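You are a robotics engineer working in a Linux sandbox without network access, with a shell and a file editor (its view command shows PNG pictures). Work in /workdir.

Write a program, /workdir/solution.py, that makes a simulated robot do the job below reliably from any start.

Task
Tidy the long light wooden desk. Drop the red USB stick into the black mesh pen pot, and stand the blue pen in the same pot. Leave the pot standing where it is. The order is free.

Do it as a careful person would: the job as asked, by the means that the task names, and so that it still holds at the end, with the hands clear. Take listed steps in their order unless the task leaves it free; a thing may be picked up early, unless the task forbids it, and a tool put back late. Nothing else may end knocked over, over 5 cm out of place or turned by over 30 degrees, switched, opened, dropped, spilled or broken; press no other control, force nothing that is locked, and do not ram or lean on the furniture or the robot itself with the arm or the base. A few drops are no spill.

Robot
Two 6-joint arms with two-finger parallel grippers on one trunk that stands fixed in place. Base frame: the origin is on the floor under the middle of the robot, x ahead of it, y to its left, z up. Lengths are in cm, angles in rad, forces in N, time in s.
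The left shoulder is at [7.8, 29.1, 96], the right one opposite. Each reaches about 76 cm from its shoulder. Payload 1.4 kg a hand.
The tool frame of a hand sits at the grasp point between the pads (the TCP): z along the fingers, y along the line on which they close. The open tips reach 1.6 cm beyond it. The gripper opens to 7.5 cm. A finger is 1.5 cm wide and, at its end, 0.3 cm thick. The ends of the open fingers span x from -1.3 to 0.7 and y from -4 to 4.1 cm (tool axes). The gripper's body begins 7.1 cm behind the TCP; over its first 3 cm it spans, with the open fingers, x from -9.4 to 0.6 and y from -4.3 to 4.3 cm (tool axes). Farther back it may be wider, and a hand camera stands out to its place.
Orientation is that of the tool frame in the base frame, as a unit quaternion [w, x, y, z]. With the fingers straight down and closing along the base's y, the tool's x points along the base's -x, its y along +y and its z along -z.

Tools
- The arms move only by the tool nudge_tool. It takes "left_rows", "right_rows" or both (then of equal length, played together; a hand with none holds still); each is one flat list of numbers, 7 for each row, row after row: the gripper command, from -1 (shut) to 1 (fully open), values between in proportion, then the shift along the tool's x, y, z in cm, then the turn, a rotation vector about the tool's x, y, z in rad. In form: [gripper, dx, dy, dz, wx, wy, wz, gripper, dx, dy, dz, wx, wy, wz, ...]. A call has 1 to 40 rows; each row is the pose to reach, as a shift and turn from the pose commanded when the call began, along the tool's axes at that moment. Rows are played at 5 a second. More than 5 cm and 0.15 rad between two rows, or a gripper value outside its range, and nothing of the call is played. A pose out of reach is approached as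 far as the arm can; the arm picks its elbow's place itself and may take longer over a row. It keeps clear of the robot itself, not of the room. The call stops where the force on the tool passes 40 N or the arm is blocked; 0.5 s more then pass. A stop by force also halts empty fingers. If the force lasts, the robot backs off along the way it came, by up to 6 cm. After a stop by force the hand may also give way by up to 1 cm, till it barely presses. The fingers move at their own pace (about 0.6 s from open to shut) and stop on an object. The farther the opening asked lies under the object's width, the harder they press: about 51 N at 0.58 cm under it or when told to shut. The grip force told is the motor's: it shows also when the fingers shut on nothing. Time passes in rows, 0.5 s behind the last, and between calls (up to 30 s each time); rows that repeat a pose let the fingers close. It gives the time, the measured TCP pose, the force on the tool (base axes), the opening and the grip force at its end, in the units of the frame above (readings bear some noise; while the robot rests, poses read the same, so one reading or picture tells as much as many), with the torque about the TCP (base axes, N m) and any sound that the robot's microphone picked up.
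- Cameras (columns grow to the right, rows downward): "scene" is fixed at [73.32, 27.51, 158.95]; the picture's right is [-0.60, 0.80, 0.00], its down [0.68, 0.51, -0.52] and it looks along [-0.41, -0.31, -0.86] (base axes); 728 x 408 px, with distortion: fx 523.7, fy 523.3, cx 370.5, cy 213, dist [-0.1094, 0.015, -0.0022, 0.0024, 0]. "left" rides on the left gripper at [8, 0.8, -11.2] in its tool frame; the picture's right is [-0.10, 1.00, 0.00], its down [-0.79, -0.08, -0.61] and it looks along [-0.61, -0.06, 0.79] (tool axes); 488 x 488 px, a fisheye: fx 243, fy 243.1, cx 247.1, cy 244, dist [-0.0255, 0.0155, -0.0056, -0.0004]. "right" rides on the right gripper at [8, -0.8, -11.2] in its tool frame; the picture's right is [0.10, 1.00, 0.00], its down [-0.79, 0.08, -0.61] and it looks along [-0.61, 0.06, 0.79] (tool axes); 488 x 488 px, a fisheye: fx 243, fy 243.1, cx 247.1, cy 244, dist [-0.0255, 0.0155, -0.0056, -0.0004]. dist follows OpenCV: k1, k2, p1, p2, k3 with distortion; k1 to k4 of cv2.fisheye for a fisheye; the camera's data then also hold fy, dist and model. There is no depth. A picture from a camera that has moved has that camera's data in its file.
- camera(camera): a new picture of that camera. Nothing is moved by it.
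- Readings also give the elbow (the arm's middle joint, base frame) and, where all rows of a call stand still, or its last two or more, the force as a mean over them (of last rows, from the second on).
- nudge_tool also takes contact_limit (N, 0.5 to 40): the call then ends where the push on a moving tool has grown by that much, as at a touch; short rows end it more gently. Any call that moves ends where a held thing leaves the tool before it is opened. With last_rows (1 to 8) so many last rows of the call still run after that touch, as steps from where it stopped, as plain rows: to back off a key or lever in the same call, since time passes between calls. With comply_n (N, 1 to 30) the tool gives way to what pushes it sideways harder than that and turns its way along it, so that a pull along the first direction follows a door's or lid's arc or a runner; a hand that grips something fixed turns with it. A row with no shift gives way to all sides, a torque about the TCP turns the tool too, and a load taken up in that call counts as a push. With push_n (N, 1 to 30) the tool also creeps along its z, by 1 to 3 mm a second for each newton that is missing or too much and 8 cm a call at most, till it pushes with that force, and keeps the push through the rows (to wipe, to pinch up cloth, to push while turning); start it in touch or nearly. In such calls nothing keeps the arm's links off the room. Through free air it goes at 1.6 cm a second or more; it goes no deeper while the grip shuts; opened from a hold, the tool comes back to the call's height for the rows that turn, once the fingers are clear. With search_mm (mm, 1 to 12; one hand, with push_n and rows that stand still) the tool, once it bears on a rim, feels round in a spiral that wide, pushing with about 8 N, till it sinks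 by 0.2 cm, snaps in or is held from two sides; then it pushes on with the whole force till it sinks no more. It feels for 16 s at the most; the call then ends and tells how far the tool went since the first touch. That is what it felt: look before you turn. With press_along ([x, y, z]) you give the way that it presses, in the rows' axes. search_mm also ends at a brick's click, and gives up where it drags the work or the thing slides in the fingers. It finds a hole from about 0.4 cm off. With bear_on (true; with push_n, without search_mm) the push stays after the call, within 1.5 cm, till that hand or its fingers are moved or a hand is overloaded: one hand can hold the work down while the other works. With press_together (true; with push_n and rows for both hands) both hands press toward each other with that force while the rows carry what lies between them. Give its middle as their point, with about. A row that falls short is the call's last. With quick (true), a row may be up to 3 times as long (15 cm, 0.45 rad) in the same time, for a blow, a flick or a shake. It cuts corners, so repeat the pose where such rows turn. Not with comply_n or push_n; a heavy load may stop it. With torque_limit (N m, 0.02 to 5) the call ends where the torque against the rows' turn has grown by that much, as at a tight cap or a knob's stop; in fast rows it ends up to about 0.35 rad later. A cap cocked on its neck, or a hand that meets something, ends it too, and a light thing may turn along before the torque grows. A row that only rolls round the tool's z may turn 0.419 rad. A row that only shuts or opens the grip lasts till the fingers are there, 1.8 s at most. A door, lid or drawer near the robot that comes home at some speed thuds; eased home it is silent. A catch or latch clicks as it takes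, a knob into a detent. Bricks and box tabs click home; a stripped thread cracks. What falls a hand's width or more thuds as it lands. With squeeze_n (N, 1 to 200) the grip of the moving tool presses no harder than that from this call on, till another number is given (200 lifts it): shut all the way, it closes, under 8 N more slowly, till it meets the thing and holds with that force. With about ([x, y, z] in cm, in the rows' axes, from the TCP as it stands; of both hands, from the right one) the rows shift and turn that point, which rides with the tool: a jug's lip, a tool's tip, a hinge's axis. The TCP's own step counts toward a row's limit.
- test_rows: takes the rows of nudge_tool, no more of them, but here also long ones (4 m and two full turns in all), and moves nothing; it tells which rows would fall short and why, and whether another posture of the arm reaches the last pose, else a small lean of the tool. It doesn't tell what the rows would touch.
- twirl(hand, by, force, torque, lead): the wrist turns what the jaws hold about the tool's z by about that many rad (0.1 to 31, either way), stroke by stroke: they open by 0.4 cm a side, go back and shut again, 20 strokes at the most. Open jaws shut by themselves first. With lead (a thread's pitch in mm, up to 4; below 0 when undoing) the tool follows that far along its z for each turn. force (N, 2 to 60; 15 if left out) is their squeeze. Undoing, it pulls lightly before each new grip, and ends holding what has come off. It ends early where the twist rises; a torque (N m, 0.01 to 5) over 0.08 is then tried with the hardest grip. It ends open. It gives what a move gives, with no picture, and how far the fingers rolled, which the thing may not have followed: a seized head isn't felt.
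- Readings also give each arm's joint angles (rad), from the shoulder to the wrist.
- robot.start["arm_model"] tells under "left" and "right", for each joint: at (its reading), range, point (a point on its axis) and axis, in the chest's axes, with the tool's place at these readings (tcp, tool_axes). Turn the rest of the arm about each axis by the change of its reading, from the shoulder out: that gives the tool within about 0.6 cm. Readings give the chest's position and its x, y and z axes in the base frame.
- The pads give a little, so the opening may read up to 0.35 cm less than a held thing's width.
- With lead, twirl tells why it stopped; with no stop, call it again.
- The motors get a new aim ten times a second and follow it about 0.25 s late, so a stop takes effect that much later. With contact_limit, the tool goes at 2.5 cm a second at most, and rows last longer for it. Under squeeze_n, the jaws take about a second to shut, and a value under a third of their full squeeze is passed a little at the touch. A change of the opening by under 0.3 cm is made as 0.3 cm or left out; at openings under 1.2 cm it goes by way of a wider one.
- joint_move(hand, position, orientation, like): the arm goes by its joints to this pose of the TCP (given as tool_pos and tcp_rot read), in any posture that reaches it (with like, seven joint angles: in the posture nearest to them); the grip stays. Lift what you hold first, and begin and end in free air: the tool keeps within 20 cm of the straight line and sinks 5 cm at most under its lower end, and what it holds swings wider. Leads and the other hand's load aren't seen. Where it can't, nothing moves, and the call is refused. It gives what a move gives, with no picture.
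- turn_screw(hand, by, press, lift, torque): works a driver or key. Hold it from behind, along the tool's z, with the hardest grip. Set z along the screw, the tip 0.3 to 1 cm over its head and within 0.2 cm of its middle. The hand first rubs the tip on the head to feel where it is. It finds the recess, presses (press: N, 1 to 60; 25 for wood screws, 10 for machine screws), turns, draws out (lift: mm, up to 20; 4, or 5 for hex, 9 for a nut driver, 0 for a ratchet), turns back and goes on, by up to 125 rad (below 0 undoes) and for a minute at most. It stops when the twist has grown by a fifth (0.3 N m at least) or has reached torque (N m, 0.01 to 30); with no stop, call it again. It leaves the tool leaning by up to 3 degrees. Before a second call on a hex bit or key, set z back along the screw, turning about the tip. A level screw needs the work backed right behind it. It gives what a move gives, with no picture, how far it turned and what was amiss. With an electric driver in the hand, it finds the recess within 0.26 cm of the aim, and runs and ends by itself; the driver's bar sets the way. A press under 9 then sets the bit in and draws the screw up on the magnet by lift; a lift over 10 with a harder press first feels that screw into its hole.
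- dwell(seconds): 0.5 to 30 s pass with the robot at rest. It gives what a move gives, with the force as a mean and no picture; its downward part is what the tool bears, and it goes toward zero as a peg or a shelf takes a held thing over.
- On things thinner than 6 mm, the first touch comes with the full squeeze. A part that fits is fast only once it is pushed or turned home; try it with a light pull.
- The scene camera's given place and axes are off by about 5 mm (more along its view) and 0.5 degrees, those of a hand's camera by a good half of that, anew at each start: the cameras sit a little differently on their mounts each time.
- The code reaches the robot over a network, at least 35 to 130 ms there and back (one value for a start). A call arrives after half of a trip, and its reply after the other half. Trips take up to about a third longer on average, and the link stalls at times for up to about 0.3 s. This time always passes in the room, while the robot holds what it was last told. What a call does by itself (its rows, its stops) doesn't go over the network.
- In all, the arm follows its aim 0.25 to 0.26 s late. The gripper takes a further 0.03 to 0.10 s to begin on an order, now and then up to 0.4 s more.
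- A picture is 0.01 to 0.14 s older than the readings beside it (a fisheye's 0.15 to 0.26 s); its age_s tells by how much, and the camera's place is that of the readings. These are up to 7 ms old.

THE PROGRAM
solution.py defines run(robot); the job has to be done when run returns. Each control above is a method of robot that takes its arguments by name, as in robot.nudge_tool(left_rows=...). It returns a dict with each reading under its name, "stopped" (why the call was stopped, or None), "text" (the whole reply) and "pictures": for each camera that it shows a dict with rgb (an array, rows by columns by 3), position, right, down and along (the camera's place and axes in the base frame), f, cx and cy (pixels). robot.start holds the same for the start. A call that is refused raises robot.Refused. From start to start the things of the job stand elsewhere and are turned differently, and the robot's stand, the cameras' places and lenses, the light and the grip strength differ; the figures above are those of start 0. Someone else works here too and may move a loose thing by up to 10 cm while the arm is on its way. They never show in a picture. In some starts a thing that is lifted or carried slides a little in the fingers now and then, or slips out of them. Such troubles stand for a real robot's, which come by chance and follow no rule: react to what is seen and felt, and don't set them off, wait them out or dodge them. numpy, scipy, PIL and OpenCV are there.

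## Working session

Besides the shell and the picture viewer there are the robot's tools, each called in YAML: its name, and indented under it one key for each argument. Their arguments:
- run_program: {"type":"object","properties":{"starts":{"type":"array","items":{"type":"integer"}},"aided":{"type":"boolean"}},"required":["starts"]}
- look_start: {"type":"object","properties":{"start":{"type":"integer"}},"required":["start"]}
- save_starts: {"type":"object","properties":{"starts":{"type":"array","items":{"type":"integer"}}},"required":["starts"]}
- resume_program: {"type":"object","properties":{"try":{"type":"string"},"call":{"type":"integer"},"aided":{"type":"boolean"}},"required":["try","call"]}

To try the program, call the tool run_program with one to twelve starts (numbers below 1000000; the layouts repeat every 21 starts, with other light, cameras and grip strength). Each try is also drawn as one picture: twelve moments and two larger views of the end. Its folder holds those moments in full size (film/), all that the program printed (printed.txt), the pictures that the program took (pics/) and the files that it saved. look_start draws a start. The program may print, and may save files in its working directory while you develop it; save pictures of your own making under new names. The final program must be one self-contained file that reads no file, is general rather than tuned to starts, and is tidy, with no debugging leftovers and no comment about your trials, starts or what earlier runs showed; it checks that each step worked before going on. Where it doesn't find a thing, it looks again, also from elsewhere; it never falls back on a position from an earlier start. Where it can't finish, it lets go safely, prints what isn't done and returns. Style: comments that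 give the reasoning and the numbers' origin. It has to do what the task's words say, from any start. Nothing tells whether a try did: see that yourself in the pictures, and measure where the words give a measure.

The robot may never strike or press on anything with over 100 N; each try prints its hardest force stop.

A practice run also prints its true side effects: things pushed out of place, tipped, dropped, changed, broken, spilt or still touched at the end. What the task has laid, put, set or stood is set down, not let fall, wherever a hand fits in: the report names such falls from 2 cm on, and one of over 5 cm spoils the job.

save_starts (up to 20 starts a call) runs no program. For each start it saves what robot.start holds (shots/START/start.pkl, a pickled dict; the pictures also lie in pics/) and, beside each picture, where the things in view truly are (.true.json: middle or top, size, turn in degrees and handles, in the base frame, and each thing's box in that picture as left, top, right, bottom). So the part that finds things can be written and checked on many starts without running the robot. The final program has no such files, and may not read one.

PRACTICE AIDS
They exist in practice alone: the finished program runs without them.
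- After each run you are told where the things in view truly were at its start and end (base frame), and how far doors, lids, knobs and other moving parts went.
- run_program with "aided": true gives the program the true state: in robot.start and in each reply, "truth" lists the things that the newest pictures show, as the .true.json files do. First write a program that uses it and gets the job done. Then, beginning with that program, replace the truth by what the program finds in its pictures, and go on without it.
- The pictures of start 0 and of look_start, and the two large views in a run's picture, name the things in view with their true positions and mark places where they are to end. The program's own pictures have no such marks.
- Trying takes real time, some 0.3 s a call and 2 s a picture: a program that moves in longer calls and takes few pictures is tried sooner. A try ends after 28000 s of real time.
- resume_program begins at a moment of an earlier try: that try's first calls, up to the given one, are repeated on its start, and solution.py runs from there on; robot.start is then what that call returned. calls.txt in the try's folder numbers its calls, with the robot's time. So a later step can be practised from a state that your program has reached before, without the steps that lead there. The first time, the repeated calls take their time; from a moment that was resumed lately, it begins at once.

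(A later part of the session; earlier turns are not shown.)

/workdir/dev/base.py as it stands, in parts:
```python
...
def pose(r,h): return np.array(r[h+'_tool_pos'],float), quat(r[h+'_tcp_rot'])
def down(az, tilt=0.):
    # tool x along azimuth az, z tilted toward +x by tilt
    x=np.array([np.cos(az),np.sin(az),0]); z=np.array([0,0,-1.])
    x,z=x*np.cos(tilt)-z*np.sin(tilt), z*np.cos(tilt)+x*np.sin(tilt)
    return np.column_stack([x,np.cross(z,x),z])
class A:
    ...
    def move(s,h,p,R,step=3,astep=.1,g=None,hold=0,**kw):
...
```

View /workdir/pics/h.png

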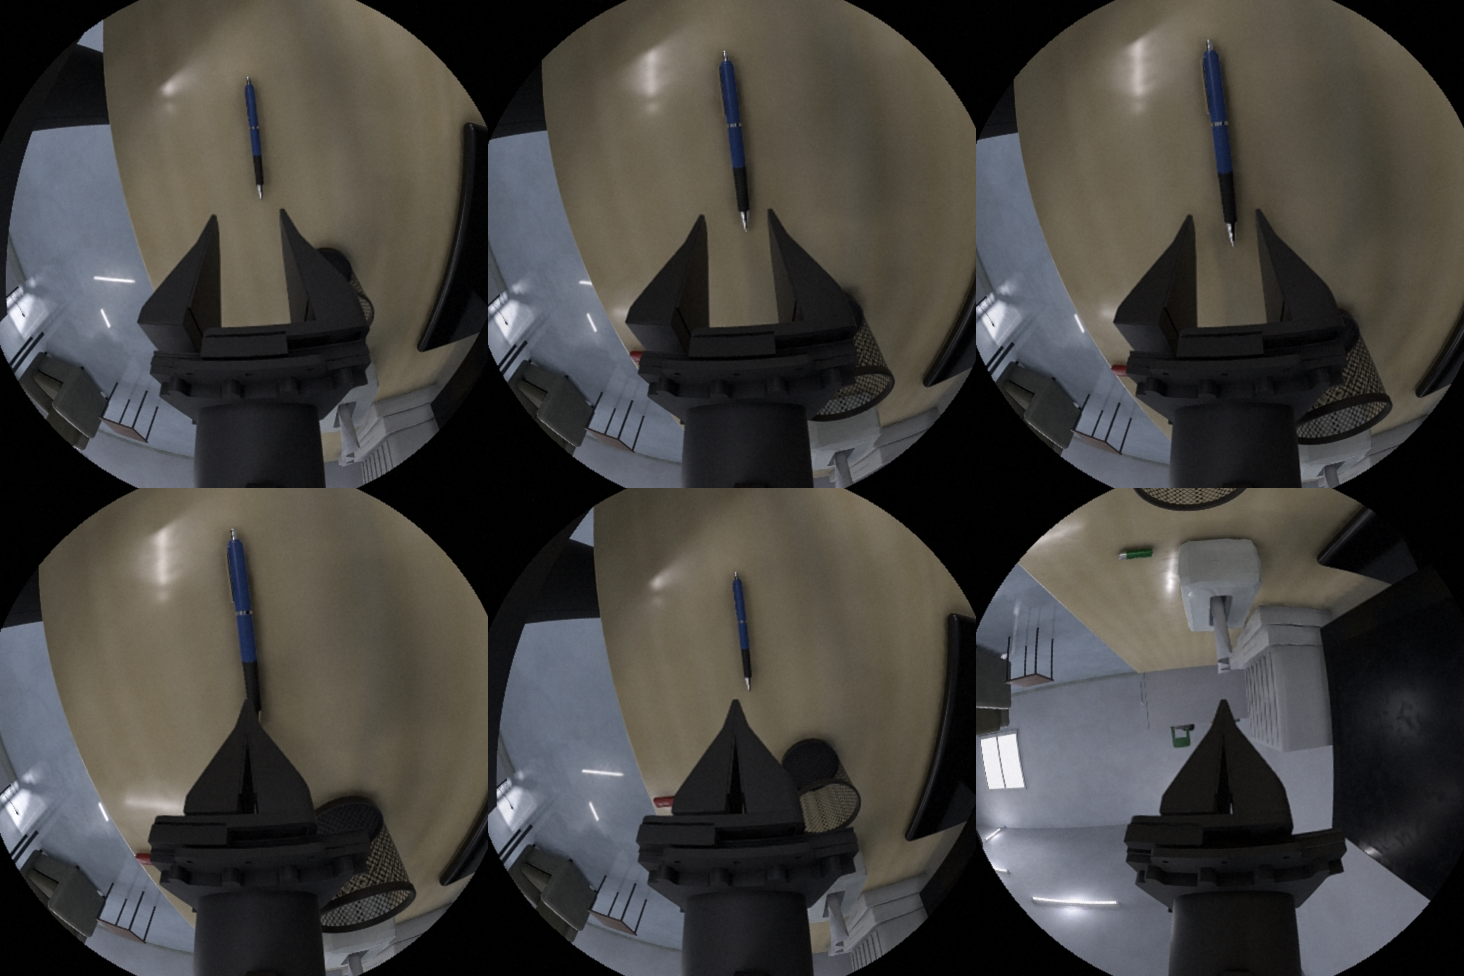

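```bash
cd /workdir; cat > dev/geo.py <<'E'
import numpy as np, cv2, pickle, json
from scipy.spatial.transform import Rotation as Rot
class Cam:
    def __init__(s,p):
        s.p=np.array(p['position'],float); s.R=np.column_stack([p['right'],p['down'],p['along']]).astype(float)
        s.f=np.array([p['f'],p.get('fy',p['f'])]); s.c=np.array([p['cx'],p['cy']]); s.k=np.array(p['dist'],float); s.fish=p['model']=='fisheye'
        s.rgb=p.get('rgb')
    def project(s,P):
        q=(np.asarray(P,float)-s.p)@s.R
        x,y,z=q[...,0],q[...,1],q[...,2]; k=s.k
        if s.fish:
            r=np.hypot(x,y)+1e-9; t=np.arctan2(r,z); t2=t*t
            g=t*(1+t2*(k[0]+t2*(k[1]+t2*(k[2]+t2*k[3]))))/r
            u,v=x*g,y*g
        else:
            x,y=x/z,y/z; r2=x*x+y*y; g=1+r2*(k[0]+r2*(k[1]+r2*k[4]))
            u=x*g+2*k[2]*x*y+k[3]*(r2+2*x*x); v=y*g+k[2]*(r2+2*y*y)+2*k[3]*x*y
        return np.stack([u,v],-1)*s.f+s.c
    def rays(s,px):
        px=np.asarray(px,float); sh=px.shape[:-1]
        K=np.array([[s.f[0],0,s.c[0]],[0,s.f[1],s.c[1]],[0,0,1]])
        if s.fish:
            m=(px.reshape(-1,2)-s.c)/s.f; rd=np.linalg.norm(m,axis=1)+1e-9; t=rd.copy();k=s.k
            for _ in range(8): t2=t*t; t=rd/(1+t2*(k[0]+t2*(k[1]+t2*(k[2]+t2*k[3]))))
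            d=np.column_stack([m*(np.sin(t)/rd)[:,None],np.cos(t)])
        else:
            m=cv2.undistortPoints(px.reshape(-1,1,2),K,s.k).reshape(-1,2); d=np.column_stack([m,np.ones(len(m))]); d/=np.linalg.norm(d,axis=1,keepdims=True)
        return (d@s.R.T).reshape(*sh,3)
    def plane(s,px,z):
        d=s.rays(px); return s.p+d*((z-s.p[2])/d[...,2])[...,None]
def load(i):
    s=pickle.load(open(f'/workdir/shots/{i}/start.pkl','rb'))
    T={c:{t['name']:t for t in json.load(open(f'/workdir/shots/{i}/pics/000_{c}.true.json'))['things']} for c in ('scene','left','right')}
    return s,T
E
cat > dev/err.py <<'E'
from geo import *
from scipy.optimize import least_squares
def pts(t):
    c=np.array(t['centre']);sz=np.array(t['size']);y=np.radians(t['yaw'])
    if t['name']=='pen pot':
        a=np.linspace(0,6.3,60); return np.vstack([c+np.column_stack([4*np.cos(a),4*np.sin(a),a*0+h]) for h in (-4.9,4.9)])
    R=Rot.from_euler('z',y).as_matrix()
    return c+np.array([[i,j,k] for i in(-.5,.5) for j in (-.35,.35) for k in (-.35,.35)])*sz@R.T
for i in range(0,40,2):
    s,T=load(i); out=[]
    for c in ('scene','left','right'):
        cam=Cam(s['pictures'][c]); R0=cam.R.copy()
        ts=[t for n,t in T[c].items() if n in('pen','pen pot','usb stick') and 'box' in t and min(t['box'])>3 and max(t['box'])<(484 if c!='scene' else 724)]
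        def res(w):
            cam.R=Rot.from_rotvec(w).as_matrix()@R0; o=[]
            for t in ts:
                px=cam.project(pts(t)); b=np.array(t['box'],float); o+=list((px.min(0)+px.max(0))/2-(b[:2]+b[2:])/2)
            return np.r_[o,w*5]
        r=least_squares(res,np.zeros(3))
        out.append(f"{c} {np.round(np.degrees(r.x),1)} n{len(ts)} rms {np.sqrt(np.mean(r.fun**2)):.1f}")
    print(i,*out)
E
cd dev; python3 err.py
```

```text
0 scene [-0.2 -0.6 -0.5] n3 rms 0.3 left [-3.1 -0.2 -1.4] n3 rms 0.2 right [-1.5 -0.1  1.5] n2 rms 0.2
2 scene [ 0.1 -0.2  0.2] n3 rms 0.2 left [1.  2.7 1.4] n3 rms 0.4 right [ 1.4 -0.6  0.2] n1 rms 0.1
4 scene [0.8 0.5 0.5] n3 rms 0.2 left [ 1.   0.5 -2.6] n2 rms 0.3 right [-0.5  0.3 -1.1] n2 rms 0.2
6 scene [0.3 0.4 0.1] n3 rms 0.2 left [-0.9  0.6  3.5] n3 rms 1.3 right [-0.2  1.  -0.8] n3 rms 1.9
8 scene [ 0.1 -0.2  0.6] n3 rms 0.7 left [ 2.  -1.6 -0.2] n3 rms 2.1 right [0.6 2.2 2.9] n2 rms 0.1
10 scene [ 0.4 -0.2  0.4] n3 rms 0.5 left [-2.2 -1.5 -1.9] n2 rms 0.4 right [3.9 0.8 3.4] n2 rms 0.6
12 scene [-0.   0.  -0.4] n3 rms 0.2 left [-1.5  0.4  1.4] n2 rms 4.8 right [ 0.  -2.4  4. ] n2 rms 1.8
14 scene [-0.3  0.3 -0.3] n3 rms 0.2 left [ 2.9  1.5 -2.9] n3 rms 1.1 right [1.2 1.1 0.7] n3 rms 0.4
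16 scene [ 0.1 -0.4 -0.2] n3 rms 0.1 left [-0.2  0.2  2.2] n3 rms 0.2 right [ 0.8 -0.5  2.2] n2 rms 0.1
18 scene [-0.5  0.3  0.2] n3 rms 0.4 left [0.4 2.2 3.5] n3 rms 0.4 right [-0.7  2.  -0.9] n3 rms 0.5
20 scene [-0.4 -0.3  0.4] n3 rms 1.5 left [ 1.3 -0.1  2. ] n3 rms 1.2 right [0.7 1.5 2.6] n1 rms 0.1
22 scene [ 0.2 -0.5 -0.1] n3 rms 0.3 left [0.1 1.  0.1] n3 rms 1.1 right [ 3.1 -1.4 -1.6] n3 rms 0.5
24 scene [0.1 0.4 0.5] n3 rms 0.2 left [ 5.  -0.2 -0.3] n2 rms 0.9 right [-0.7 -0.5  1.2] n3 rms 0.7
26 scene [-0.2 -0.3  0.3] n3 rms 0.5 left [ 0.1  1.4 -0. ] n3 rms 1.9 right [ 0.6 -0.6 -1.3] n3 rms 0.3
28 scene [-0.5  0.2 -0.4] n3 rms 0.1 left [-0.6 -0.3  1.9] n3 rms 0.3 right [-0.2  0.2  2.5] n3 rms 0.5
30 scene [-0.2 -0.4 -0.1] n3 rms 0.3 left [ 4.1 -2.3 -6.8] n2 rms 2.3 right [-2.2  2.2 -1. ] n3 rms 0.5
32 scene [0.5 0.  0.2] n3 rms 0.2 left [-0.6 -3.   0.6] n2 rms 0.2 right [ 3.5 -3.3  0.6] n3 rms 0.4
34 scene [-0.7  0.  -0.5] n3 rms 0.6 left [-2.1 -0.7  1.2] n3 rms 0.1 right [-2.8 -1.7  2.4] n3 rms 0.3
36 scene [ 0.3 -0.4  0.3] n3 rms 0.4 left [-1.2 -1.2 -1.1] n2 rms 0.7 right [-0.5  0.7 -2.4] n3 rms 1.1
38 scene [-0.1 -0.5  0.2] n3 rms 0.6 left [2.5 1.5 0.5] n3 rms 0.5 right [3.8 1.6 0.2] n3 rms 0.2
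```

```bash
cd /workdir/dev; cat > tri.py <<'E'
from geo import *
def tri(obs):
    A=np.zeros((3,3));b=np.zeros(3)
    for i,px in obs:
        c=Cam(load(i)[0]['pictures']['scene']); d=c.rays(np.array(px,float)); M=np.eye(3)-np.outer(d,d); A+=M; b+=M@c.p
    return np.linalg.solve(A,b).round(1)
print('top front right',tri([(12,(171,127)),(5,(872-728,992-816)),(1,(958-728,217)),(10,(118,962-816)),(19,(905-728,263))]))
print('bot front right',tri([(12,(178,149)),(5,(881-728,1019-816)),(1,(962-728,241)),(10,(128,985-816)),(19,(910-728,287))]))
print('top front left',tri([(12,(554,130)),(5,(1333-728,978-816)),(0,(663,248)),(10,(554,922-816)),(15,(1388-728,695-408))]))
print('top back left',tri([(12,(534,79)),(0,(709,154)),(15,(1414-728,601-408))]))
# finger corners from two openings
L=pickle.load(open('../runs/003_start0/log.pkl','rb'))
import base
pics=[(r['pictures']['left']) for t,r in L if t=='cam' and 'left' in r['pictures']]
s=load(0)[0]; p=s['pictures']['left']; c=Cam(p); P,R=base.pose(s,'left'); c.p=R.T@(c.p-P); c.R=R.T@c.R; print(c.p,c.R)
def fing(obs,sg):
    A=np.zeros((3,3));b=np.zeros(3)
    for w,px in obs:
        d=c.rays(np.array(px,float)); M=np.eye(3)-np.outer(d,d); A+=M; b+=M@(c.p-[0,sg*w/2,0])
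    return np.linalg.solve(A,b).round(2)
print('tipL',fing([(7.49,(185,218)),(3.81,(214,215)),(0,(245,212))],-1))
print('tipR',fing([(7.49,(311,206)),(3.81,(282,209)),(0,(248,212))],1))
print('baseL',fing([(7.49,(104,318)),(3.81,(139,317)),(0,(184,315))],-1))
print('baseR',fing([(7.49,(408,316)),(3.81,(364,313)),(0,(313,309))],1))
im=np.hstack([cv2.resize(cv2.imread(f'../shots/{i}/pics/000_scene.png')[y:y+260,x:x+260],None,fx=2,fy=2,interpolation=cv2.INTER_CUBIC) for i,x,y in((7,230,0),(23,230,0),(18,260,0))])
cv2.imwrite('../pics/h.png',np.clip(255*(im/255.)**.55,0,255))
E
python3 tri.py
```

```text
top front right [ 17.2 -42.7  86.6]
bot front right [ 16.6 -43.1  80. ]
top front left [15.6 43.2 85.3]
top back left [-6.8 43.2 87. ]
[  8.00905398   0.83420354 -11.0672155 ] [[-9.71312379e-02 -7.86974228e-01 -6.09274807e-01]
 [ 9.95313961e-01 -7.65762388e-02 -5.95955272e-02]
 [ 2.67104359e-04 -6.12237580e-01  7.90792263e-01]]
tipL [ 0.64 -0.03  1.67]
tipR [0.83 0.24 1.4 ]
baseL [ 1.02 -2.15 -6.12]
baseR [ 1.41  2.25 -6.79][ WARN:0@0.481] global loadsave.cpp:1063 imwrite_ Unsupported depth image for selected encoder is fallbacked to CV_8U.
```

View /workdir/pics/h.png

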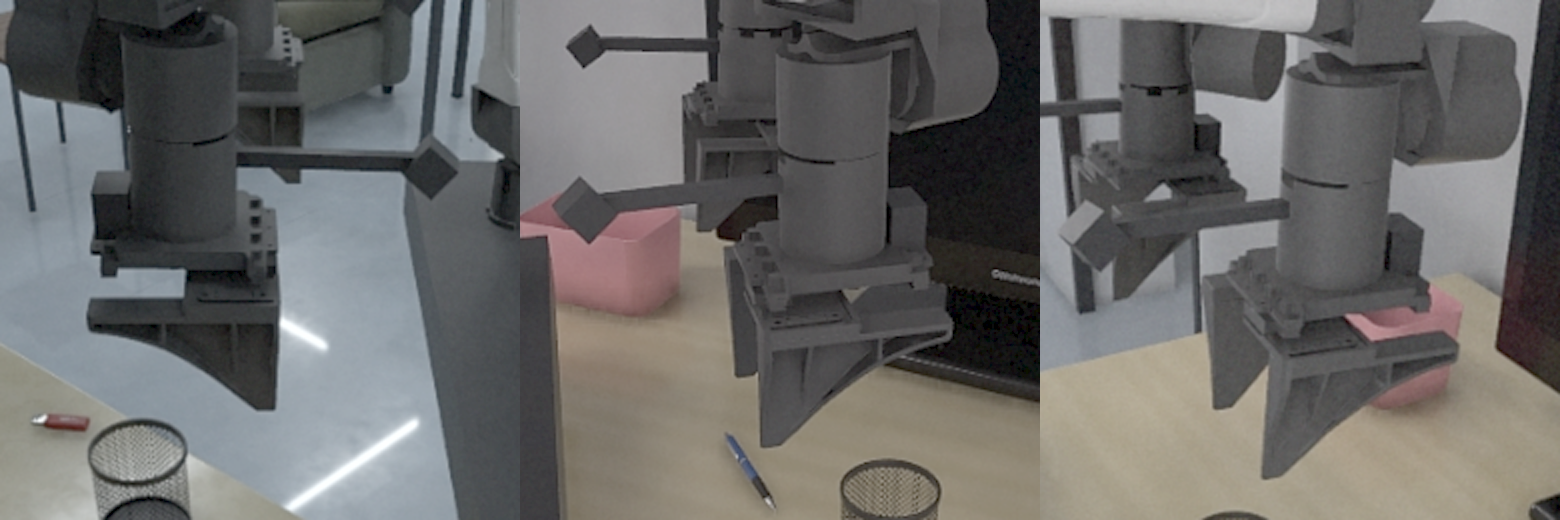

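```bash
cd /workdir; cat dev/base.py > solution.py; cat >> solution.py <<'E'
def run(robot):
    a=A(robot)
    h='left'
    for (x,y,az,tilt) in ((30,27,185,5),(50,12,160,-10)):
        R=down(np.radians(az),np.radians(tilt))
        a.move(h,[x,y,92],R,g=0)
        a.move(h,[x,y,76],R)
        a.move(h,[x,y,74],R)
        print('steps')
        for k in range(12):
            dn=R.T@np.array([0,0,-.3])
            r=robot.nudge_tool(left_rows=[0,*dn,0,0,0]*3); a.r=r
            print('  ',r['left_tool_pos'],r['left_contact_force'],r.get('left_mean force'))
        a.move(h,[x,y,76],R)
        a.move(h,[x,y,73],R)
        print('push')
        for k in range(2):
            r=robot.nudge_tool(left_rows=[0,0,0,0,0,0,0]*8,push_n=2,press_along=list(R.T@np.array([0,0,-1.]))); a.r=r
            print('  ',r['time'],r['left_tool_pos'],r['left_contact_force'],r.get('left_mean force'),r['stopped'],r['text'].split('chest axes')[1][55:])
        r=robot.dwell(seconds=.5); a.r=r;print('  ',r['time'],r['left_tool_pos'],r['left_contact_force'],r.get('left_mean force'),r['stopped'])
        a.move(h,[x,y,78],R)
        print('limit')
        a.move(h,[x,y,75],R)
        a.move(h,[x,y,70.3],R,step=.3,contact_limit=8)
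        a.move(h,[x,y,92],R)
E
```

```text
(no output)
```

run_program:
  starts: [1,2,7]
  aided: true

```text
start 1: the program ran to its end; ended at 69 s after 48 calls; force stops 0; side effects: none; picture: runs/004_start1/film.png
truly, at the start (base frame, cm): usb stick middle [56.8, -26.3, 70.4], turned 45.0 degrees; pen pot middle [37.5, -10.0, 74.9], turned 11.0 degrees; pen middle [52.7, 3.9, 70.5], turned 126.0 degrees
truly, at the end (base frame, cm): usb stick middle [56.8, -26.3, 70.4], turned 45.0 degrees; pen pot middle [37.5, -10.0, 74.9], turned 11.0 degrees; pen middle [52.7, 3.9, 70.5], turned 126.0 degrees; thick old television middle [71.2, 29.2, 99.0], turned -40.0 degrees; white paper tissue middle [76.2, -9.2, 81.7], its own corners [[81.6, -11.8, 75.2], [71.5, -6.0, 75.4], [69.7, -4.5, 88.1], [82.3, -14.2, 88.1]], 11% lying open; white tissue pack middle [76.4, -9.2, 74.4], turned 55.0 degrees
.33] rot [-0.1 -0.4 -0.1] F [1.0, -0.3, 0.0] w 3.8 0.0 stopped in row 17 (left hand): the force on the tool changed by as much as was asked; the commanded pose now lies on the row's line, as far along as the tool got []
left n 7 t 34.8 want [30 27 92] err [-0.3   0.05 -0.54] rot [0.2 0.7 0.4] F [-2.0, -0.6, -3.2] w 3.8 0.1 None []
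left n 9 t 37.3 want [50 12 92] err [ 0.28 -0.01  1.14] rot [-0.7 -1.1  0.3] F [-12.1, 4.6, -3.6] w 3.8 0.0 None []
left n 6 t 39.1 want [50 12 76] err [-0.04  0.    0.22] rot [ 0.1 -0.2 -0.3] F [-1.9, 1.4, 1.3] w 3.8 0.1 None []
left n 1 t 39.9 want [50 12 74] err [-0.01 -0.02  0.01] rot [ 0.1 -0.2 -0.3] F [-8.3, 4.2, 1.5] w 3.8 0.2 None []
steps
   [49.86, 12.1, 73.54] [-2.7, 1.1, 1.0] [-2.49, 1.01, 1.34]
   [49.88, 12.05, 73.33] [-3.9, 1.7, 1.0] [-5.24, 2.32, 2.48]
   [49.91, 12.04, 73.11] [-2.3, 1.5, 1.4] [-2.3, 0.89, 2.11]
   [49.87, 12.09, 72.69] [-2.1, 1.2, 0.8] [-2.32, 1.04, 1.65]
   [49.96, 12.05, 72.51] [-2.7, 1.5, 2.0] [-3.44, 1.4, 2.25]
   [49.98, 12.0, 72.3] [-2.0, 1.2, 2.0] [-1.45, 0.92, 1.66]
   [49.93, 12.05, 71.86] [-1.4, 1.1, 1.8] [-1.25, 0.99, 1.54]
   [49.95, 12.04, 71.77] [-1.8, 0.7, 2.4] [-1.73, 0.69, 3.95]
   [49.95, 12.06, 71.75] [-4.4, 1.6, 4.0] [-5.6, 2.45, 5.08]
   [49.95, 12.06, 71.73] [-5.1, 2.2, 4.9] [-6.04, 2.28, 5.36]
   [49.95, 12.07, 71.72] [-6.3, 3.8, 5.9] [-6.54, 2.69, 6.73]
   [49.97, 12.06, 71.7] [-7.9, 3.7, 7.7] [-7.99, 3.47, 7.66]
left n 2 t 55.4 want [50 12 76] err [-0.64  0.43 -2.91] rot [0.8 1.7 0.1] F [10.5, -4.5, -3.0] w 3.8 0.1 None []
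left n 1 t 56.3 want [50 12 73] err [ 0.17 -0.1   0.4 ] rot [-0.  -0.4 -0.2] F [7.3, -3.2, -2.8] w 3.8 0.0 None []
push
   58.5 [50.73, 11.65, 72.27] [-1.3, 1.2, 1.3] [-2.6, 1.6, 1.74] None 
   60.7 [50.79, 11.62, 71.77] [-7.0, 2.2, 4.3] [-6.98, 3.29, 4.67] None 1.0]]
   61.8 [50.79, 11.62, 71.77] [-7.4, 3.4, 4.4] [-7.28, 3.39, 4.89] None
left n 3 t 63.0 want [50 12 78] err [-0.4   0.14 -2.01] rot [ 0.6  1.1 -0.1] F [-2.3, 0.7, -3.0] w 3.8 0.0 None []
limit
left n 1 t 63.8 want [50 12 75] err [ 0.38 -0.09  0.8 ] rot [-0.2 -0.7 -0. ] F [-3.8, 1.4, 1.3] w 3.8 0.0 None []
left n 19 t 67.1 want [50.  12.  70.3] err [ 0.26 -0.02  2.44] rot [-0.2 -0.8 -0. ] F [4.7, -3.1, -1.2] w 3.8 0.1 stopped in row 14 (left hand): the force on the tool changed by as much as was asked; the commanded pose now lies on the row's line, as far along as the tool got []
left n 7 t 69.1 want [50 12 92] err [0.04 0.02 0.49] rot [-0.2 -0.2 -0.2] F [-5.6, 1.7, -2.6] w 3.8 0.2 None []

start 2: the program ran to its end; ended at 69 s after 48 calls; force stops 0; side effects: none; picture: runs/004_start2/film.png
truly, at the start (base frame, cm): usb stick middle [55.9, -15.9, 70.4], turned 25.0 degrees; pen pot middle [42.1, -2.3, 74.9], turned 173.0 degrees; pen middle [33.3, 15.6, 70.5], turned -80.0 degrees; thick old television middle [67.7, 32.8, 99.0], turned -40.0 degrees
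truly, at the end (base frame, cm): usb stick middle [55.9, -15.9, 70.4], turned 25.0 degrees; pen pot middle [42.1, -2.3, 74.9], turned 173.0 degrees; pen middle [33.3, 15.6, 70.5], turned -80.0 degrees; thick old television middle [67.7, 32.8, 99.0], turned -40.0 degrees; white paper tissue middle [72.7, -5.7, 81.7], its own corners [[78.1, -8.3, 75.2], [68.0, -2.5, 75.4], [66.2, -1.0, 88.1], [78.8, -10.7, 88.1]], 11% lying open; white tissue pack middle [72.8, -5.7, 74.4], turned 55.0 degrees; aa battery middle [64.3, -21.4, 70.7], turned 45.0 degrees
0.1  0. ] F [-0.7, 0.8, 0.5] w 3.81 0.1 stopped in row 18 (left hand): the force on the tool changed by as much as was asked; the commanded pose now lies on the row's line, as far along as the tool got []
left n 7 t 35.2 want [30 27 92] err [-0.05  0.06 -0.58] rot [0.1 0.9 0.3] F [-1.2, -0.5, -2.7] w 3.81 0.1 None []
left n 9 t 37.7 want [50 12 92] err [ 0.15 -0.01  0.96] rot [-0.6 -1.2  0.4] F [6.7, -3.0, 1.3] w 3.81 0.0 None []
left n 6 t 39.5 want [50 12 76] err [ 0.12 -0.32  0.11] rot [ 0.1 -0.3  0.1] F [4.4, -1.3, 1.3] w 3.81 0.0 None []
left n 1 t 40.4 want [50 12 74] err [ 0.06 -0.01  0.14] rot [ 0.2  0.2 -0.2] F [-4.1, 0.0, 2.2] w 3.81 0.0 None []
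steps
   [49.9, 12.12, 73.78] [-0.2, 0.2, 0.0] [1.48, -0.95, 1.05]
   [50.02, 12.14, 73.57] [-1.1, -0.7, 1.4] [-1.58, -0.16, 2.01]
   [49.9, 12.18, 73.29] [0.2, -0.6, 1.5] [0.96, -1.21, 1.14]
   [49.91, 12.18, 73.12] [0.5, -0.2, 1.0] [0.32, -0.81, 1.91]
   [49.92, 12.2, 72.73] [-0.4, -0.6, 1.4] [-0.08, -0.35, 2.02]
   [49.86, 12.29, 72.35] [-1.8, 0.2, 1.6] [-1.82, 0.57, 1.84]
   [49.8, 12.41, 71.92] [-2.8, 0.8, 1.4] [-2.84, 1.07, 2.12]
   [49.9, 12.37, 71.9] [-1.5, -0.5, 2.5] [-1.47, 0.14, 2.8]
   [49.89, 12.37, 71.87] [-5.2, 2.5, 4.8] [-6.49, 1.78, 3.78]
   [49.87, 12.34, 71.85] [-5.7, 2.5, 5.2] [-6.79, 2.65, 5.15]
   [49.88, 12.36, 71.82] [-7.1, 1.7, 5.8] [-7.62, 2.55, 6.46]
   [49.88, 12.35, 71.8] [-4.3, 1.0, 5.7] [-4.71, 1.5, 7.03]
left n 2 t 56.5 want [50 12 76] err [-0.7   0.41 -2.93] rot [ 1.   2.1 -0.4] F [7.2, -2.9, -4.2] w 3.81 0.0 None []
left n 1 t 57.5 want [50 12 73] err [ 0.42 -0.08  0.61] rot [-0.4 -0.9 -0. ] F [9.4, -3.7, -3.0] w 3.81 0.0 None []
push
   59.7 [50.81, 11.73, 72.37] [-2.3, 1.5, 2.0] [-1.17, 0.58, 1.7] None 
   61.9 [50.75, 11.79, 71.92] [-5.7, 3.8, 5.7] [-5.74, 2.47, 4.73] None 1.0]]
   63.1 [50.75, 11.79, 71.92] [-5.7, 3.0, 5.7] [-5.99, 2.66, 5.47] None
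left n 3 t 64.3 want [50 12 78] err [-0.25  0.07 -2.33] rot [ 0.4  1.3 -0.1] F [3.2, -0.1, -2.8] w 3.81 0.0 None []
limit
left n 1 t 65.2 want [50 12 75] err [ 0.1  -0.14  0.39] rot [-0.2 -0.6  0.1] F [7.4, -2.2, -1.5] w 3.81 0.0 None []
left n 17 t 67.2 want [50.  12.  70.3] err [ 0.26 -0.14  4.51] rot [-0.4 -0.9  0.2] F [0.2, -0.6, -0.2] w 3.81 0.0 stopped in row 7 (left hand): the force on the tool changed by as much as was asked; the commanded pose now lies on the row's line, as far along as the tool got []
left n 6 t 69.1 want [50 12 92] err [0.19 0.2  0.62] rot [-0.3 -0.5  0.1] F [-12.1, 4.1, -2.6] w 3.81 0.1 None []

start 7: the program ran to its end; ended at 67 s after 48 calls; force stops 0; side effects: none; picture: runs/004_start7/film.png
truly, at the start (base frame, cm): usb stick middle [51.8, -15.4, 70.4], turned -7.0 degrees; pen pot middle [41.5, -0.2, 74.9], turned -51.0 degrees; pen middle [39.2, 12.7, 70.5], turned 78.0 degrees
truly, at the end (base frame, cm): usb stick middle [51.8, -15.4, 70.4], turned -7.0 degrees; pen pot middle [41.5, -0.2, 74.9], turned -51.0 degrees; pen middle [39.2, 12.7, 70.5], turned 78.0 degrees; thick old television middle [74.7, 32.7, 99.0], turned -40.0 degrees; white paper tissue middle [79.8, -5.7, 81.7], its own corners [[85.1, -8.3, 75.2], [75.0, -2.5, 75.4], [73.3, -1.0, 88.1], [85.8, -10.7, 88.1]], 11% lying open; aa battery middle [65.4, -15.5, 70.7], turned 45.0 degrees; white tissue pack middle [79.9, -5.7, 74.4], turned 55.0 degrees
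2 -0.1 -0.1] F [2.2, -0.7, -1.2] w 3.81 0.0 stopped in row 17 (left hand): the force on the tool changed by as much as was asked; the commanded pose now lies on the row's line, as far along as the tool got []
left n 7 t 34.8 want [30 27 92] err [-0.36  0.02 -0.34] rot [ 0.2  0.6 -0.1] F [-3.1, -0.2, -2.5] w 3.81 0.1 None []
left n 9 t 37.2 want [50 12 92] err [ 0.3  -0.02  1.09] rot [-0.6 -0.5  0.9] F [-12.6, 4.6, -2.9] w 3.81 0.1 None []
left n 6 t 39.0 want [50 12 76] err [0.5  0.13 0.31] rot [-0.3 -0.8 -0.3] F [5.7, -2.9, 1.5] w 3.81 0.0 None []
left n 1 t 39.8 want [50 12 74] err [-0.12  0.21 -0.24] rot [ 0.2  0.4 -0.3] F [-4.2, 1.1, 2.8] w 3.81 0.1 None []
steps
   [49.91, 12.17, 73.52] [-0.6, 1.1, 1.7] [-0.74, 1.05, 2.04]
   [49.73, 12.14, 72.99] [-2.2, 2.1, 1.4] [-4.44, 2.09, 1.36]
   [49.78, 12.16, 72.82] [-3.9, 2.2, 2.6] [-4.42, 2.24, 1.88]
   [49.74, 12.16, 72.53] [-3.5, 1.7, 1.3] [-3.18, 2.01, 1.63]
   [49.83, 12.12, 72.24] [-2.7, 1.0, 2.3] [-3.83, 1.95, 1.95]
   [49.81, 12.09, 71.93] [-2.3, 1.2, 1.4] [-2.8, 1.93, 2.23]
   [49.82, 12.11, 71.65] [-2.6, 1.5, 2.7] [-3.02, 1.57, 3.12]
   [49.81, 12.09, 71.64] [-4.7, 3.2, 3.1] [-4.96, 2.88, 3.46]
   [49.81, 12.09, 71.62] [-6.0, 2.3, 5.0] [-6.84, 3.09, 4.78]
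   [49.8, 12.08, 71.61] [-4.4, 3.0, 5.1] [-3.51, 2.44, 5.54]
   [49.79, 12.05, 71.59] [-5.6, 2.7, 6.0] [-7.2, 3.42, 6.52]
   [49.79, 12.05, 71.57] [-6.7, 3.7, 7.3] [-7.78, 4.0, 8.19]
left n 2 t 55.5 want [50 12 76] err [-0.52  0.28 -2.84] rot [ 0.6  1.2 -0.2] F [0.7, -0.2, -2.5] w 3.81 0.0 None []
left n 1 t 56.3 want [50 12 73] err [0.   0.05 0.28] rot [0.  0.2 0.2] F [-2.5, 0.5, -0.4] w 3.81 0.1 None []
push
   58.5 [50.75, 11.75, 72.19] [-2.0, 0.6, 1.4] [-2.51, 0.94, 2.08] None 
   60.8 [50.76, 11.74, 71.64] [-3.7, 2.0, 4.6] [-4.59, 2.02, 4.51] None 1.0]]
   61.9 [50.76, 11.74, 71.64] [-3.7, 0.9, 5.3] [-4.36, 1.81, 5.02] None
left n 3 t 63.1 want [50 12 78] err [-0.45  0.24 -2.09] rot [0.4 1.1 0. ] F [-0.2, 0.8, -1.5] w 3.81 0.0 None []
limit
left n 1 t 63.9 want [50 12 75] err [ 0.08 -0.01  0.8 ] rot [-0.1 -0.2 -0. ] F [-6.4, 2.6, -0.2] w 3.81 0.1 None []
left n 19 t 65.1 want [50.  12.  70.3] err [ 0.14 -0.07  5.38] rot [-0.2 -0.3 -0. ] F [-3.5, 1.8, -0.7] w 3.81 0.1 stopped in row 3 (left hand): the force on the tool changed by as much as was asked; the commanded pose now lies on the row's line, as far along as the tool got []
left n 6 t 66.9 want [50 12 92] err [ 0.09 -0.21 -0.09] rot [ 0.  -0.1 -0.1] F [-4.7, 1.4, -2.7] w 3.81 0.0 None []
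```

```bash
cd /workdir; for d in runs/*_start{1,2,7}; do echo $d; cut -c1-210 $d/printed.txt | sed 's/stopped in row.*/STOP/'; done
```

```text
runs/004_start1
left n 8 t 2.2 want [30 27 92] err [ 0.1  -0.2   0.27] rot [-0.1 -0.8  0.2] F [0.7, -0.8, 2.1] w 3.8 0.1 None []
left n 6 t 4.0 want [30 27 76] err [-0.08  0.04  0.  ] rot [-0.   0.  -0.1] F [0.4, -0.2, 1.6] w 3.8 0.1 None []
left n 1 t 4.8 want [30 27 74] err [ 0.    0.02 -0.07] rot [-0.   0.2 -0.1] F [-2.1, -1.1, 4.1] w 3.8 0.1 None []
steps
   [29.96, 27.03, 73.71] [-1.0, -0.7, 2.0] [-0.1, -1.05, 1.84]
   [30.0, 27.01, 73.39] [0.1, -0.3, 2.4] [-1.07, -0.76, 2.41]
   [29.98, 27.06, 73.03] [-0.2, -1.3, 1.6] [-0.28, -0.7, 2.54]
   [30.01, 27.05, 72.75] [-0.1, -1.1, 1.3] [-0.54, -0.93, 2.59]
   [29.96, 27.06, 72.41] [0.0, -1.6, 2.4] [-0.61, -1.04, 2.5]
   [29.98, 27.07, 72.15] [-0.1, -0.8, 1.8] [-0.07, -0.63, 2.54]
   [29.92, 27.05, 71.84] [-1.3, -0.2, 2.4] [-1.38, -0.66, 2.74]
   [29.97, 27.05, 71.59] [-0.1, -0.6, 2.7] [-0.5, -0.28, 3.42]
   [29.99, 27.05, 71.56] [-2.2, -0.7, 5.5] [-2.13, -0.66, 5.88]
   [29.98, 27.05, 71.55] [-2.7, -0.1, 9.3] [-2.65, 0.02, 9.33]
   [29.99, 27.04, 71.53] [-1.2, -0.2, 10.8] [-2.53, -0.39, 11.1]
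   [30.0, 27.04, 71.51] [-2.7, -0.1, 14.8] [-2.31, -0.33, 14.08]
left n 2 t 20.3 want [30 27 76] err [-0.34  0.06 -1.65] rot [-0.   0.3 -0.2] F [1.1, -0.3, -2.7] w 3.8 0.0 None []
left n 1 t 21.1 want [30 27 73] err [0.02 0.05 0.44] rot [-0.1  0.   0.1] F [1.1, -1.6, 0.2] w 3.8 0.0 None []
push
   23.3 [30.13, 27.02, 72.41] [-1.7, 0.0, 2.2] [-2.1, -0.31, 2.83] None 
   25.5 [30.13, 27.0, 71.58] [-1.3, 0.2, 4.8] [-1.8, -0.49, 3.55] None 
   26.6 [30.13, 27.0, 71.58] [-1.5, 0.1, 3.7] [-1.07, 0.12, 3.75] None
left n 3 t 27.8 want [30 27 78] err [-0.48  0.04 -0.7 ] rot [0.1 0.6 0. ] F [1.3, -0.6, -3.6] w 3.8 0.1 None []
limit
left n 1 t 28.6 want [30 27 75] err [ 0.22 -0.04  0.51] rot [-0.  -0.1  0. ] F [-3.5, 1.0, 1.9] w 3.8 0.1 None []
left n 18 t 32.7 want [30.  27.  70.3] err [ 0.43 -0.06  1.33] rot [-0.1 -0.4 -0.1] F [1.0, -0.3, 0.0] w 3.8 0.0 STOP
left n 7 t 34.8 want [30 27 92] err [-0.3   0.05 -0.54] rot [0.2 0.7 0.4] F [-2.0, -0.6, -3.2] w 3.8 0.1 None []
left n 9 t 37.3 want [50 12 92] err [ 0.28 -0.01  1.14] rot [-0.7 -1.1  0.3] F [-12.1, 4.6, -3.6] w 3.8 0.0 None []
left n 6 t 39.1 want [50 12 76] err [-0.04  0.    0.22] rot [ 0.1 -0.2 -0.3] F [-1.9, 1.4, 1.3] w 3.8 0.1 None []
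left n 1 t 39.9 want [50 12 74] err [-0.01 -0.02  0.01] rot [ 0.1 -0.2 -0.3] F [-8.3, 4.2, 1.5] w 3.8 0.2 None []
steps
   [49.86, 12.1, 73.54] [-2.7, 1.1, 1.0] [-2.49, 1.01, 1.34]
   [49.88, 12.05, 73.33] [-3.9, 1.7, 1.0] [-5.24, 2.32, 2.48]
   [49.91, 12.04, 73.11] [-2.3, 1.5, 1.4] [-2.3, 0.89, 2.11]
   [49.87, 12.09, 72.69] [-2.1, 1.2, 0.8] [-2.32, 1.04, 1.65]
   [49.96, 12.05, 72.51] [-2.7, 1.5, 2.0] [-3.44, 1.4, 2.25]
   [49.98, 12.0, 72.3] [-2.0, 1.2, 2.0] [-1.45, 0.92, 1.66]
   [49.93, 12.05, 71.86] [-1.4, 1.1, 1.8] [-1.25, 0.99, 1.54]
   [49.95, 12.04, 71.77] [-1.8, 0.7, 2.4] [-1.73, 0.69, 3.95]
   [49.95, 12.06, 71.75] [-4.4, 1.6, 4.0] [-5.6, 2.45, 5.08]
   [49.95, 12.06, 71.73] [-5.1, 2.2, 4.9] [-6.04, 2.28, 5.36]
   [49.95, 12.07, 71.72] [-6.3, 3.8, 5.9] [-6.54, 2.69, 6.73]
   [49.97, 12.06, 71.7] [-7.9, 3.7, 7.7] [-7.99, 3.47, 7.66]
left n 2 t 55.4 want [50 12 76] err [-0.64  0.43 -2.91] rot [0.8 1.7 0.1] F [10.5, -4.5, -3.0] w 3.8 0.1 None []
left n 1 t 56.3 want [50 12 73] err [ 0.17 -0.1   0.4 ] rot [-0.  -0.4 -0.2] F [7.3, -3.2, -2.8] w 3.8 0.0 None []
push
   58.5 [50.73, 11.65, 72.27] [-1.3, 1.2, 1.3] [-2.6, 1.6, 1.74] None 
   60.7 [50.79, 11.62, 71.77] [-7.0, 2.2, 4.3] [-6.98, 3.29, 4.67] None 1.0]]
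   61.8 [50.79, 11.62, 71.77] [-7.4, 3.4, 4.4] [-7.28, 3.39, 4.89] None
left n 3 t 63.0 want [50 12 78] err [-0.4   0.14 -2.01] rot [ 0.6  1.1 -0.1] F [-2.3, 0.7, -3.0] w 3.8 0.0 None []
limit
left n 1 t 63.8 want [50 12 75] err [ 0.38 -0.09  0.8 ] rot [-0.2 -0.7 -0. ] F [-3.8, 1.4, 1.3] w 3.8 0.0 None []
left n 19 t 67.1 want [50.  12.  70.3] err [ 0.26 -0.02  2.44] rot [-0.2 -0.8 -0. ] F [4.7, -3.1, -1.2] w 3.8 0.1 STOP
left n 7 t 69.1 want [50 12 92] err [0.04 0.02 0.49] rot [-0.2 -0.2 -0.2] F [-5.6, 1.7, -2.6] w 3.8 0.2 None []
runs/004_start2
left n 5 t 1.6 want [30 27 92] err [0.03 0.07 0.52] rot [ 0.  -0.8  0.1] F [0.6, -1.3, 1.2] w 3.81 0.1 None []
left n 6 t 3.5 want [30 27 76] err [ 0.17 -0.01 -0.23] rot [0.2 0.2 0. ] F [-0.4, 1.3, 1.8] w 3.81 0.1 None []
left n 1 t 4.3 want [30 27 74] err [-0.12  0.08  0.01] rot [0.1 0.3 0.2] F [0.7, -0.9, 2.0] w 3.81 0.1 None []
steps
   [29.92, 27.06, 73.71] [0.1, 0.1, 1.6] [-0.57, -0.01, 2.05]
   [29.9, 27.07, 73.38] [-0.2, -0.5, 1.3] [-0.32, -0.02, 2.36]
   [29.9, 27.07, 73.07] [0.1, -0.2, 2.2] [-0.71, 0.08, 1.86]
   [29.92, 27.07, 72.74] [0.5, -0.5, 2.1] [-0.83, -0.17, 2.15]
   [29.87, 27.06, 72.46] [-0.6, -0.1, 1.9] [-0.58, -0.09, 2.02]
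   [29.84, 27.03, 72.13] [0.6, -0.1, 2.7] [-0.42, 0.01, 2.22]
   [29.74, 27.03, 71.82] [-0.5, 0.3, 1.5] [-1.29, 0.35, 1.91]
   [29.81, 27.02, 71.56] [0.4, -1.0, 1.3] [-0.2, 0.3, 1.65]
   [29.71, 27.02, 71.38] [-1.1, 0.2, 4.4] [-0.74, 0.26, 4.26]
   [29.73, 27.0, 71.34] [-2.1, 0.6, 7.0] [-1.95, 0.54, 6.35]
   [29.78, 27.05, 71.27] [-1.3, -0.2, 8.5] [-1.8, 0.16, 8.45]
   [29.82, 27.04, 71.22] [-0.5, 0.2, 10.1] [-1.19, -0.09, 10.4]
left n 2 t 20.4 want [30 27 76] err [-0.39  0.01 -1.2 ] rot [-0.1  0.2 -0.1] F [3.4, -0.6, -3.8] w 3.81 0.0 None []
left n 1 t 21.2 want [30 27 73] err [0.21 0.04 0.37] rot [-0.2 -0.5  0.1] F [-4.1, -0.7, 2.7] w 3.81 0.0 None []
push
   23.4 [30.16, 27.02, 72.34] [-0.8, -0.4, -0.2] [-3.13, -0.19, 2.79] None 
   25.7 [30.19, 27.04, 71.44] [-2.8, 0.1, 2.4] [-2.69, -0.35, 3.14] None 
   26.8 [30.19, 27.04, 71.44] [-2.3, -0.4, 2.4] [-2.14, -0.41, 2.27] None
left n 3 t 28.1 want [30 27 78] err [-0.41  0.07 -0.38] rot [ 0.1  0.9 -0.2] F [0.6, 0.0, -3.0] w 3.81 0.0 None []
limit
left n 1 t 28.9 want [30 27 75] err [ 0.6  -0.1   0.47] rot [-0.1 -1.1 -0.2] F [-3.5, -0.1, 2.6] w 3.81 0.1 None []
left n 18 t 33.2 want [30.  27.  70.3] err [ 0.09 -0.08  1.18] rot [-0.  -0.1  0. ] F [-0.7, 0.8, 0.5] w 3.81 0.1 STOP
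left n 7 t 35.2 want [30 27 92] err [-0.05  0.06 -0.58] rot [0.1 0.9 0.3] F [-1.2, -0.5, -2.7] w 3.81 0.1 None []
left n 9 t 37.7 want [50 12 92] err [ 0.15 -0.01  0.96] rot [-0.6 -1.2  0.4] F [6.7, -3.0, 1.3] w 3.81 0.0 None []
left n 6 t 39.5 want [50 12 76] err [ 0.12 -0.32  0.11] rot [ 0.1 -0.3  0.1] F [4.4, -1.3, 1.3] w 3.81 0.0 None []
left n 1 t 40.4 want [50 12 74] err [ 0.06 -0.01  0.14] rot [ 0.2  0.2 -0.2] F [-4.1, 0.0, 2.2] w 3.81 0.0 None []
steps
   [49.9, 12.12, 73.78] [-0.2, 0.2, 0.0] [1.48, -0.95, 1.05]
   [50.02, 12.14, 73.57] [-1.1, -0.7, 1.4] [-1.58, -0.16, 2.01]
   [49.9, 12.18, 73.29] [0.2, -0.6, 1.5] [0.96, -1.21, 1.14]
   [49.91, 12.18, 73.12] [0.5, -0.2, 1.0] [0.32, -0.81, 1.91]
   [49.92, 12.2, 72.73] [-0.4, -0.6, 1.4] [-0.08, -0.35, 2.02]
   [49.86, 12.29, 72.35] [-1.8, 0.2, 1.6] [-1.82, 0.57, 1.84]
   [49.8, 12.41, 71.92] [-2.8, 0.8, 1.4] [-2.84, 1.07, 2.12]
   [49.9, 12.37, 71.9] [-1.5, -0.5, 2.5] [-1.47, 0.14, 2.8]
   [49.89, 12.37, 71.87] [-5.2, 2.5, 4.8] [-6.49, 1.78, 3.78]
   [49.87, 12.34, 71.85] [-5.7, 2.5, 5.2] [-6.79, 2.65, 5.15]
   [49.88, 12.36, 71.82] [-7.1, 1.7, 5.8] [-7.62, 2.55, 6.46]
   [49.88, 12.35, 71.8] [-4.3, 1.0, 5.7] [-4.71, 1.5, 7.03]
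left n 2 t 56.5 want [50 12 76] err [-0.7   0.41 -2.93] rot [ 1.   2.1 -0.4] F [7.2, -2.9, -4.2] w 3.81 0.0 None []
left n 1 t 57.5 want [50 12 73] err [ 0.42 -0.08  0.61] rot [-0.4 -0.9 -0. ] F [9.4, -3.7, -3.0] w 3.81 0.0 None []
push
   59.7 [50.81, 11.73, 72.37] [-2.3, 1.5, 2.0] [-1.17, 0.58, 1.7] None 
   61.9 [50.75, 11.79, 71.92] [-5.7, 3.8, 5.7] [-5.74, 2.47, 4.73] None 1.0]]
   63.1 [50.75, 11.79, 71.92] [-5.7, 3.0, 5.7] [-5.99, 2.66, 5.47] None
left n 3 t 64.3 want [50 12 78] err [-0.25  0.07 -2.33] rot [ 0.4  1.3 -0.1] F [3.2, -0.1, -2.8] w 3.81 0.0 None []
limit
left n 1 t 65.2 want [50 12 75] err [ 0.1  -0.14  0.39] rot [-0.2 -0.6  0.1] F [7.4, -2.2, -1.5] w 3.81 0.0 None []
left n 17 t 67.2 want [50.  12.  70.3] err [ 0.26 -0.14  4.51] rot [-0.4 -0.9  0.2] F [0.2, -0.6, -0.2] w 3.81 0.0 STOP
left n 6 t 69.1 want [50 12 92] err [0.19 0.2  0.62] rot [-0.3 -0.5  0.1] F [-12.1, 4.1, -2.6] w 3.81 0.1 None []
runs/004_start7
left n 6 t 1.8 want [30 27 92] err [ 0.16 -0.05 -0.02] rot [ 0.5 -0.3  0.1] F [-0.7, -1.2, 0.7] w 3.81 0.0 None []
left n 6 t 3.6 want [30 27 76] err [0.05 0.05 0.2 ] rot [-0.2 -0.3  0.2] F [-1.2, -0.5, 2.0] w 3.81 0.1 None []
left n 1 t 4.4 want [30 27 74] err [-0.15  0.   -0.1 ] rot [-0.1  0.3  0.1] F [-1.8, 0.0, 1.9] w 3.81 0.1 None []
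steps
   [29.75, 27.01, 73.61] [-0.7, 0.7, 2.2] [-2.34, 0.88, 2.05]
   [29.88, 26.92, 73.37] [-0.2, 0.8, 1.6] [-1.05, 0.59, 2.08]
   [29.73, 26.94, 73.15] [-1.1, -0.1, 1.7] [-1.5, 0.71, 1.98]
   [29.83, 26.92, 72.84] [-0.5, 0.5, 1.6] [-1.18, 0.99, 2.63]
   [29.8, 26.93, 72.63] [-0.6, 0.7, 2.5] [-0.85, 0.39, 1.83]
   [29.78, 26.91, 72.32] [-1.3, 0.5, 1.0] [-1.0, 0.74, 2.27]
   [29.88, 26.89, 72.04] [0.2, 0.5, 1.8] [-0.22, 0.5, 2.28]
   [29.8, 26.92, 71.71] [-0.9, 1.2, 1.9] [-0.74, 0.95, 2.14]
   [29.85, 26.94, 71.6] [-1.4, 0.7, 4.6] [-2.12, 0.54, 5.24]
   [29.88, 26.9, 71.58] [-2.1, 0.4, 6.9] [-2.4, 0.81, 7.21]
   [29.89, 26.9, 71.56] [-2.3, 0.8, 9.5] [-2.75, 0.78, 10.46]
   [29.9, 26.9, 71.55] [-2.3, 1.2, 12.3] [-2.18, 0.92, 12.71]
left n 2 t 20.3 want [30 27 76] err [-0.25  0.   -1.56] rot [-0.2  0.  -0.1] F [2.4, -0.5, -2.9] w 3.81 0.1 None []
left n 1 t 21.1 want [30 27 73] err [-0.2  -0.1   0.41] rot [-0.1 -0.1 -0.2] F [-3.1, 1.8, 3.4] w 3.81 0.1 None []
push
   23.3 [29.8, 26.94, 72.47] [-1.9, -0.3, 2.5] [-2.66, 0.25, 2.59] None 
   25.6 [29.84, 26.94, 71.61] [-1.9, 0.2, 3.3] [-2.93, 0.28, 3.23] None 
   26.7 [29.84, 26.93, 71.61] [-1.9, 0.0, 2.3] [-2.15, 0.17, 3.31] None
left n 3 t 27.9 want [30 27 78] err [-0.43  0.02 -0.78] rot [-0.   0.6  0. ] F [-0.3, 0.1, -2.9] w 3.81 0.1 None []
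limit
left n 1 t 28.7 want [30 27 75] err [ 0.45 -0.01  0.67] rot [ 0.1 -1.1 -0.1] F [-1.7, 0.8, 3.2] w 3.81 0.0 None []
left n 18 t 32.7 want [30.  27.  70.3] err [0.26 0.05 1.33] rot [ 0.2 -0.1 -0.1] F [2.2, -0.7, -1.2] w 3.81 0.0 STOP
left n 7 t 34.8 want [30 27 92] err [-0.36  0.02 -0.34] rot [ 0.2  0.6 -0.1] F [-3.1, -0.2, -2.5] w 3.81 0.1 None []
left n 9 t 37.2 want [50 12 92] err [ 0.3  -0.02  1.09] rot [-0.6 -0.5  0.9] F [-12.6, 4.6, -2.9] w 3.81 0.1 None []
left n 6 t 39.0 want [50 12 76] err [0.5  0.13 0.31] rot [-0.3 -0.8 -0.3] F [5.7, -2.9, 1.5] w 3.81 0.0 None []
left n 1 t 39.8 want [50 12 74] err [-0.12  0.21 -0.24] rot [ 0.2  0.4 -0.3] F [-4.2, 1.1, 2.8] w 3.81 0.1 None []
steps
   [49.91, 12.17, 73.52] [-0.6, 1.1, 1.7] [-0.74, 1.05, 2.04]
   [49.73, 12.14, 72.99] [-2.2, 2.1, 1.4] [-4.44, 2.09, 1.36]
   [49.78, 12.16, 72.82] [-3.9, 2.2, 2.6] [-4.42, 2.24, 1.88]
   [49.74, 12.16, 72.53] [-3.5, 1.7, 1.3] [-3.18, 2.01, 1.63]
   [49.83, 12.12, 72.24] [-2.7, 1.0, 2.3] [-3.83, 1.95, 1.95]
   [49.81, 12.09, 71.93] [-2.3, 1.2, 1.4] [-2.8, 1.93, 2.23]
   [49.82, 12.11, 71.65] [-2.6, 1.5, 2.7] [-3.02, 1.57, 3.12]
   [49.81, 12.09, 71.64] [-4.7, 3.2, 3.1] [-4.96, 2.88, 3.46]
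   [49.81, 12.09, 71.62] [-6.0, 2.3, 5.0] [-6.84, 3.09, 4.78]
   [49.8, 12.08, 71.61] [-4.4, 3.0, 5.1] [-3.51, 2.44, 5.54]
   [49.79, 12.05, 71.59] [-5.6, 2.7, 6.0] [-7.2, 3.42, 6.52]
   [49.79, 12.05, 71.57] [-6.7, 3.7, 7.3] [-7.78, 4.0, 8.19]
left n 2 t 55.5 want [50 12 76] err [-0.52  0.28 -2.84] rot [ 0.6  1.2 -0.2] F [0.7, -0.2, -2.5] w 3.81 0.0 None []
left n 1 t 56.3 want [50 12 73] err [0.   0.05 0.28] rot [0.  0.2 0.2] F [-2.5, 0.5, -0.4] w 3.81 0.1 None []
push
   58.5 [50.75, 11.75, 72.19] [-2.0, 0.6, 1.4] [-2.51, 0.94, 2.08] None 
   60.8 [50.76, 11.74, 71.64] [-3.7, 2.0, 4.6] [-4.59, 2.02, 4.51] None 1.0]]
   61.9 [50.76, 11.74, 71.64] [-3.7, 0.9, 5.3] [-4.36, 1.81, 5.02] None
left n 3 t 63.1 want [50 12 78] err [-0.45  0.24 -2.09] rot [0.4 1.1 0. ] F [-0.2, 0.8, -1.5] w 3.81 0.0 None []
limit
left n 1 t 63.9 want [50 12 75] err [ 0.08 -0.01  0.8 ] rot [-0.1 -0.2 -0. ] F [-6.4, 2.6, -0.2] w 3.81 0.1 None []
left n 19 t 65.1 want [50.  12.  70.3] err [ 0.14 -0.07  5.38] rot [-0.2 -0.3 -0. ] F [-3.5, 1.8, -0.7] w 3.81 0.1 STOP
left n 6 t 66.9 want [50 12 92] err [ 0.09 -0.21 -0.09] rot [ 0.  -0.1 -0.1] F [-4.7, 1.4, -2.7] w 3.81 0.0 None []
```

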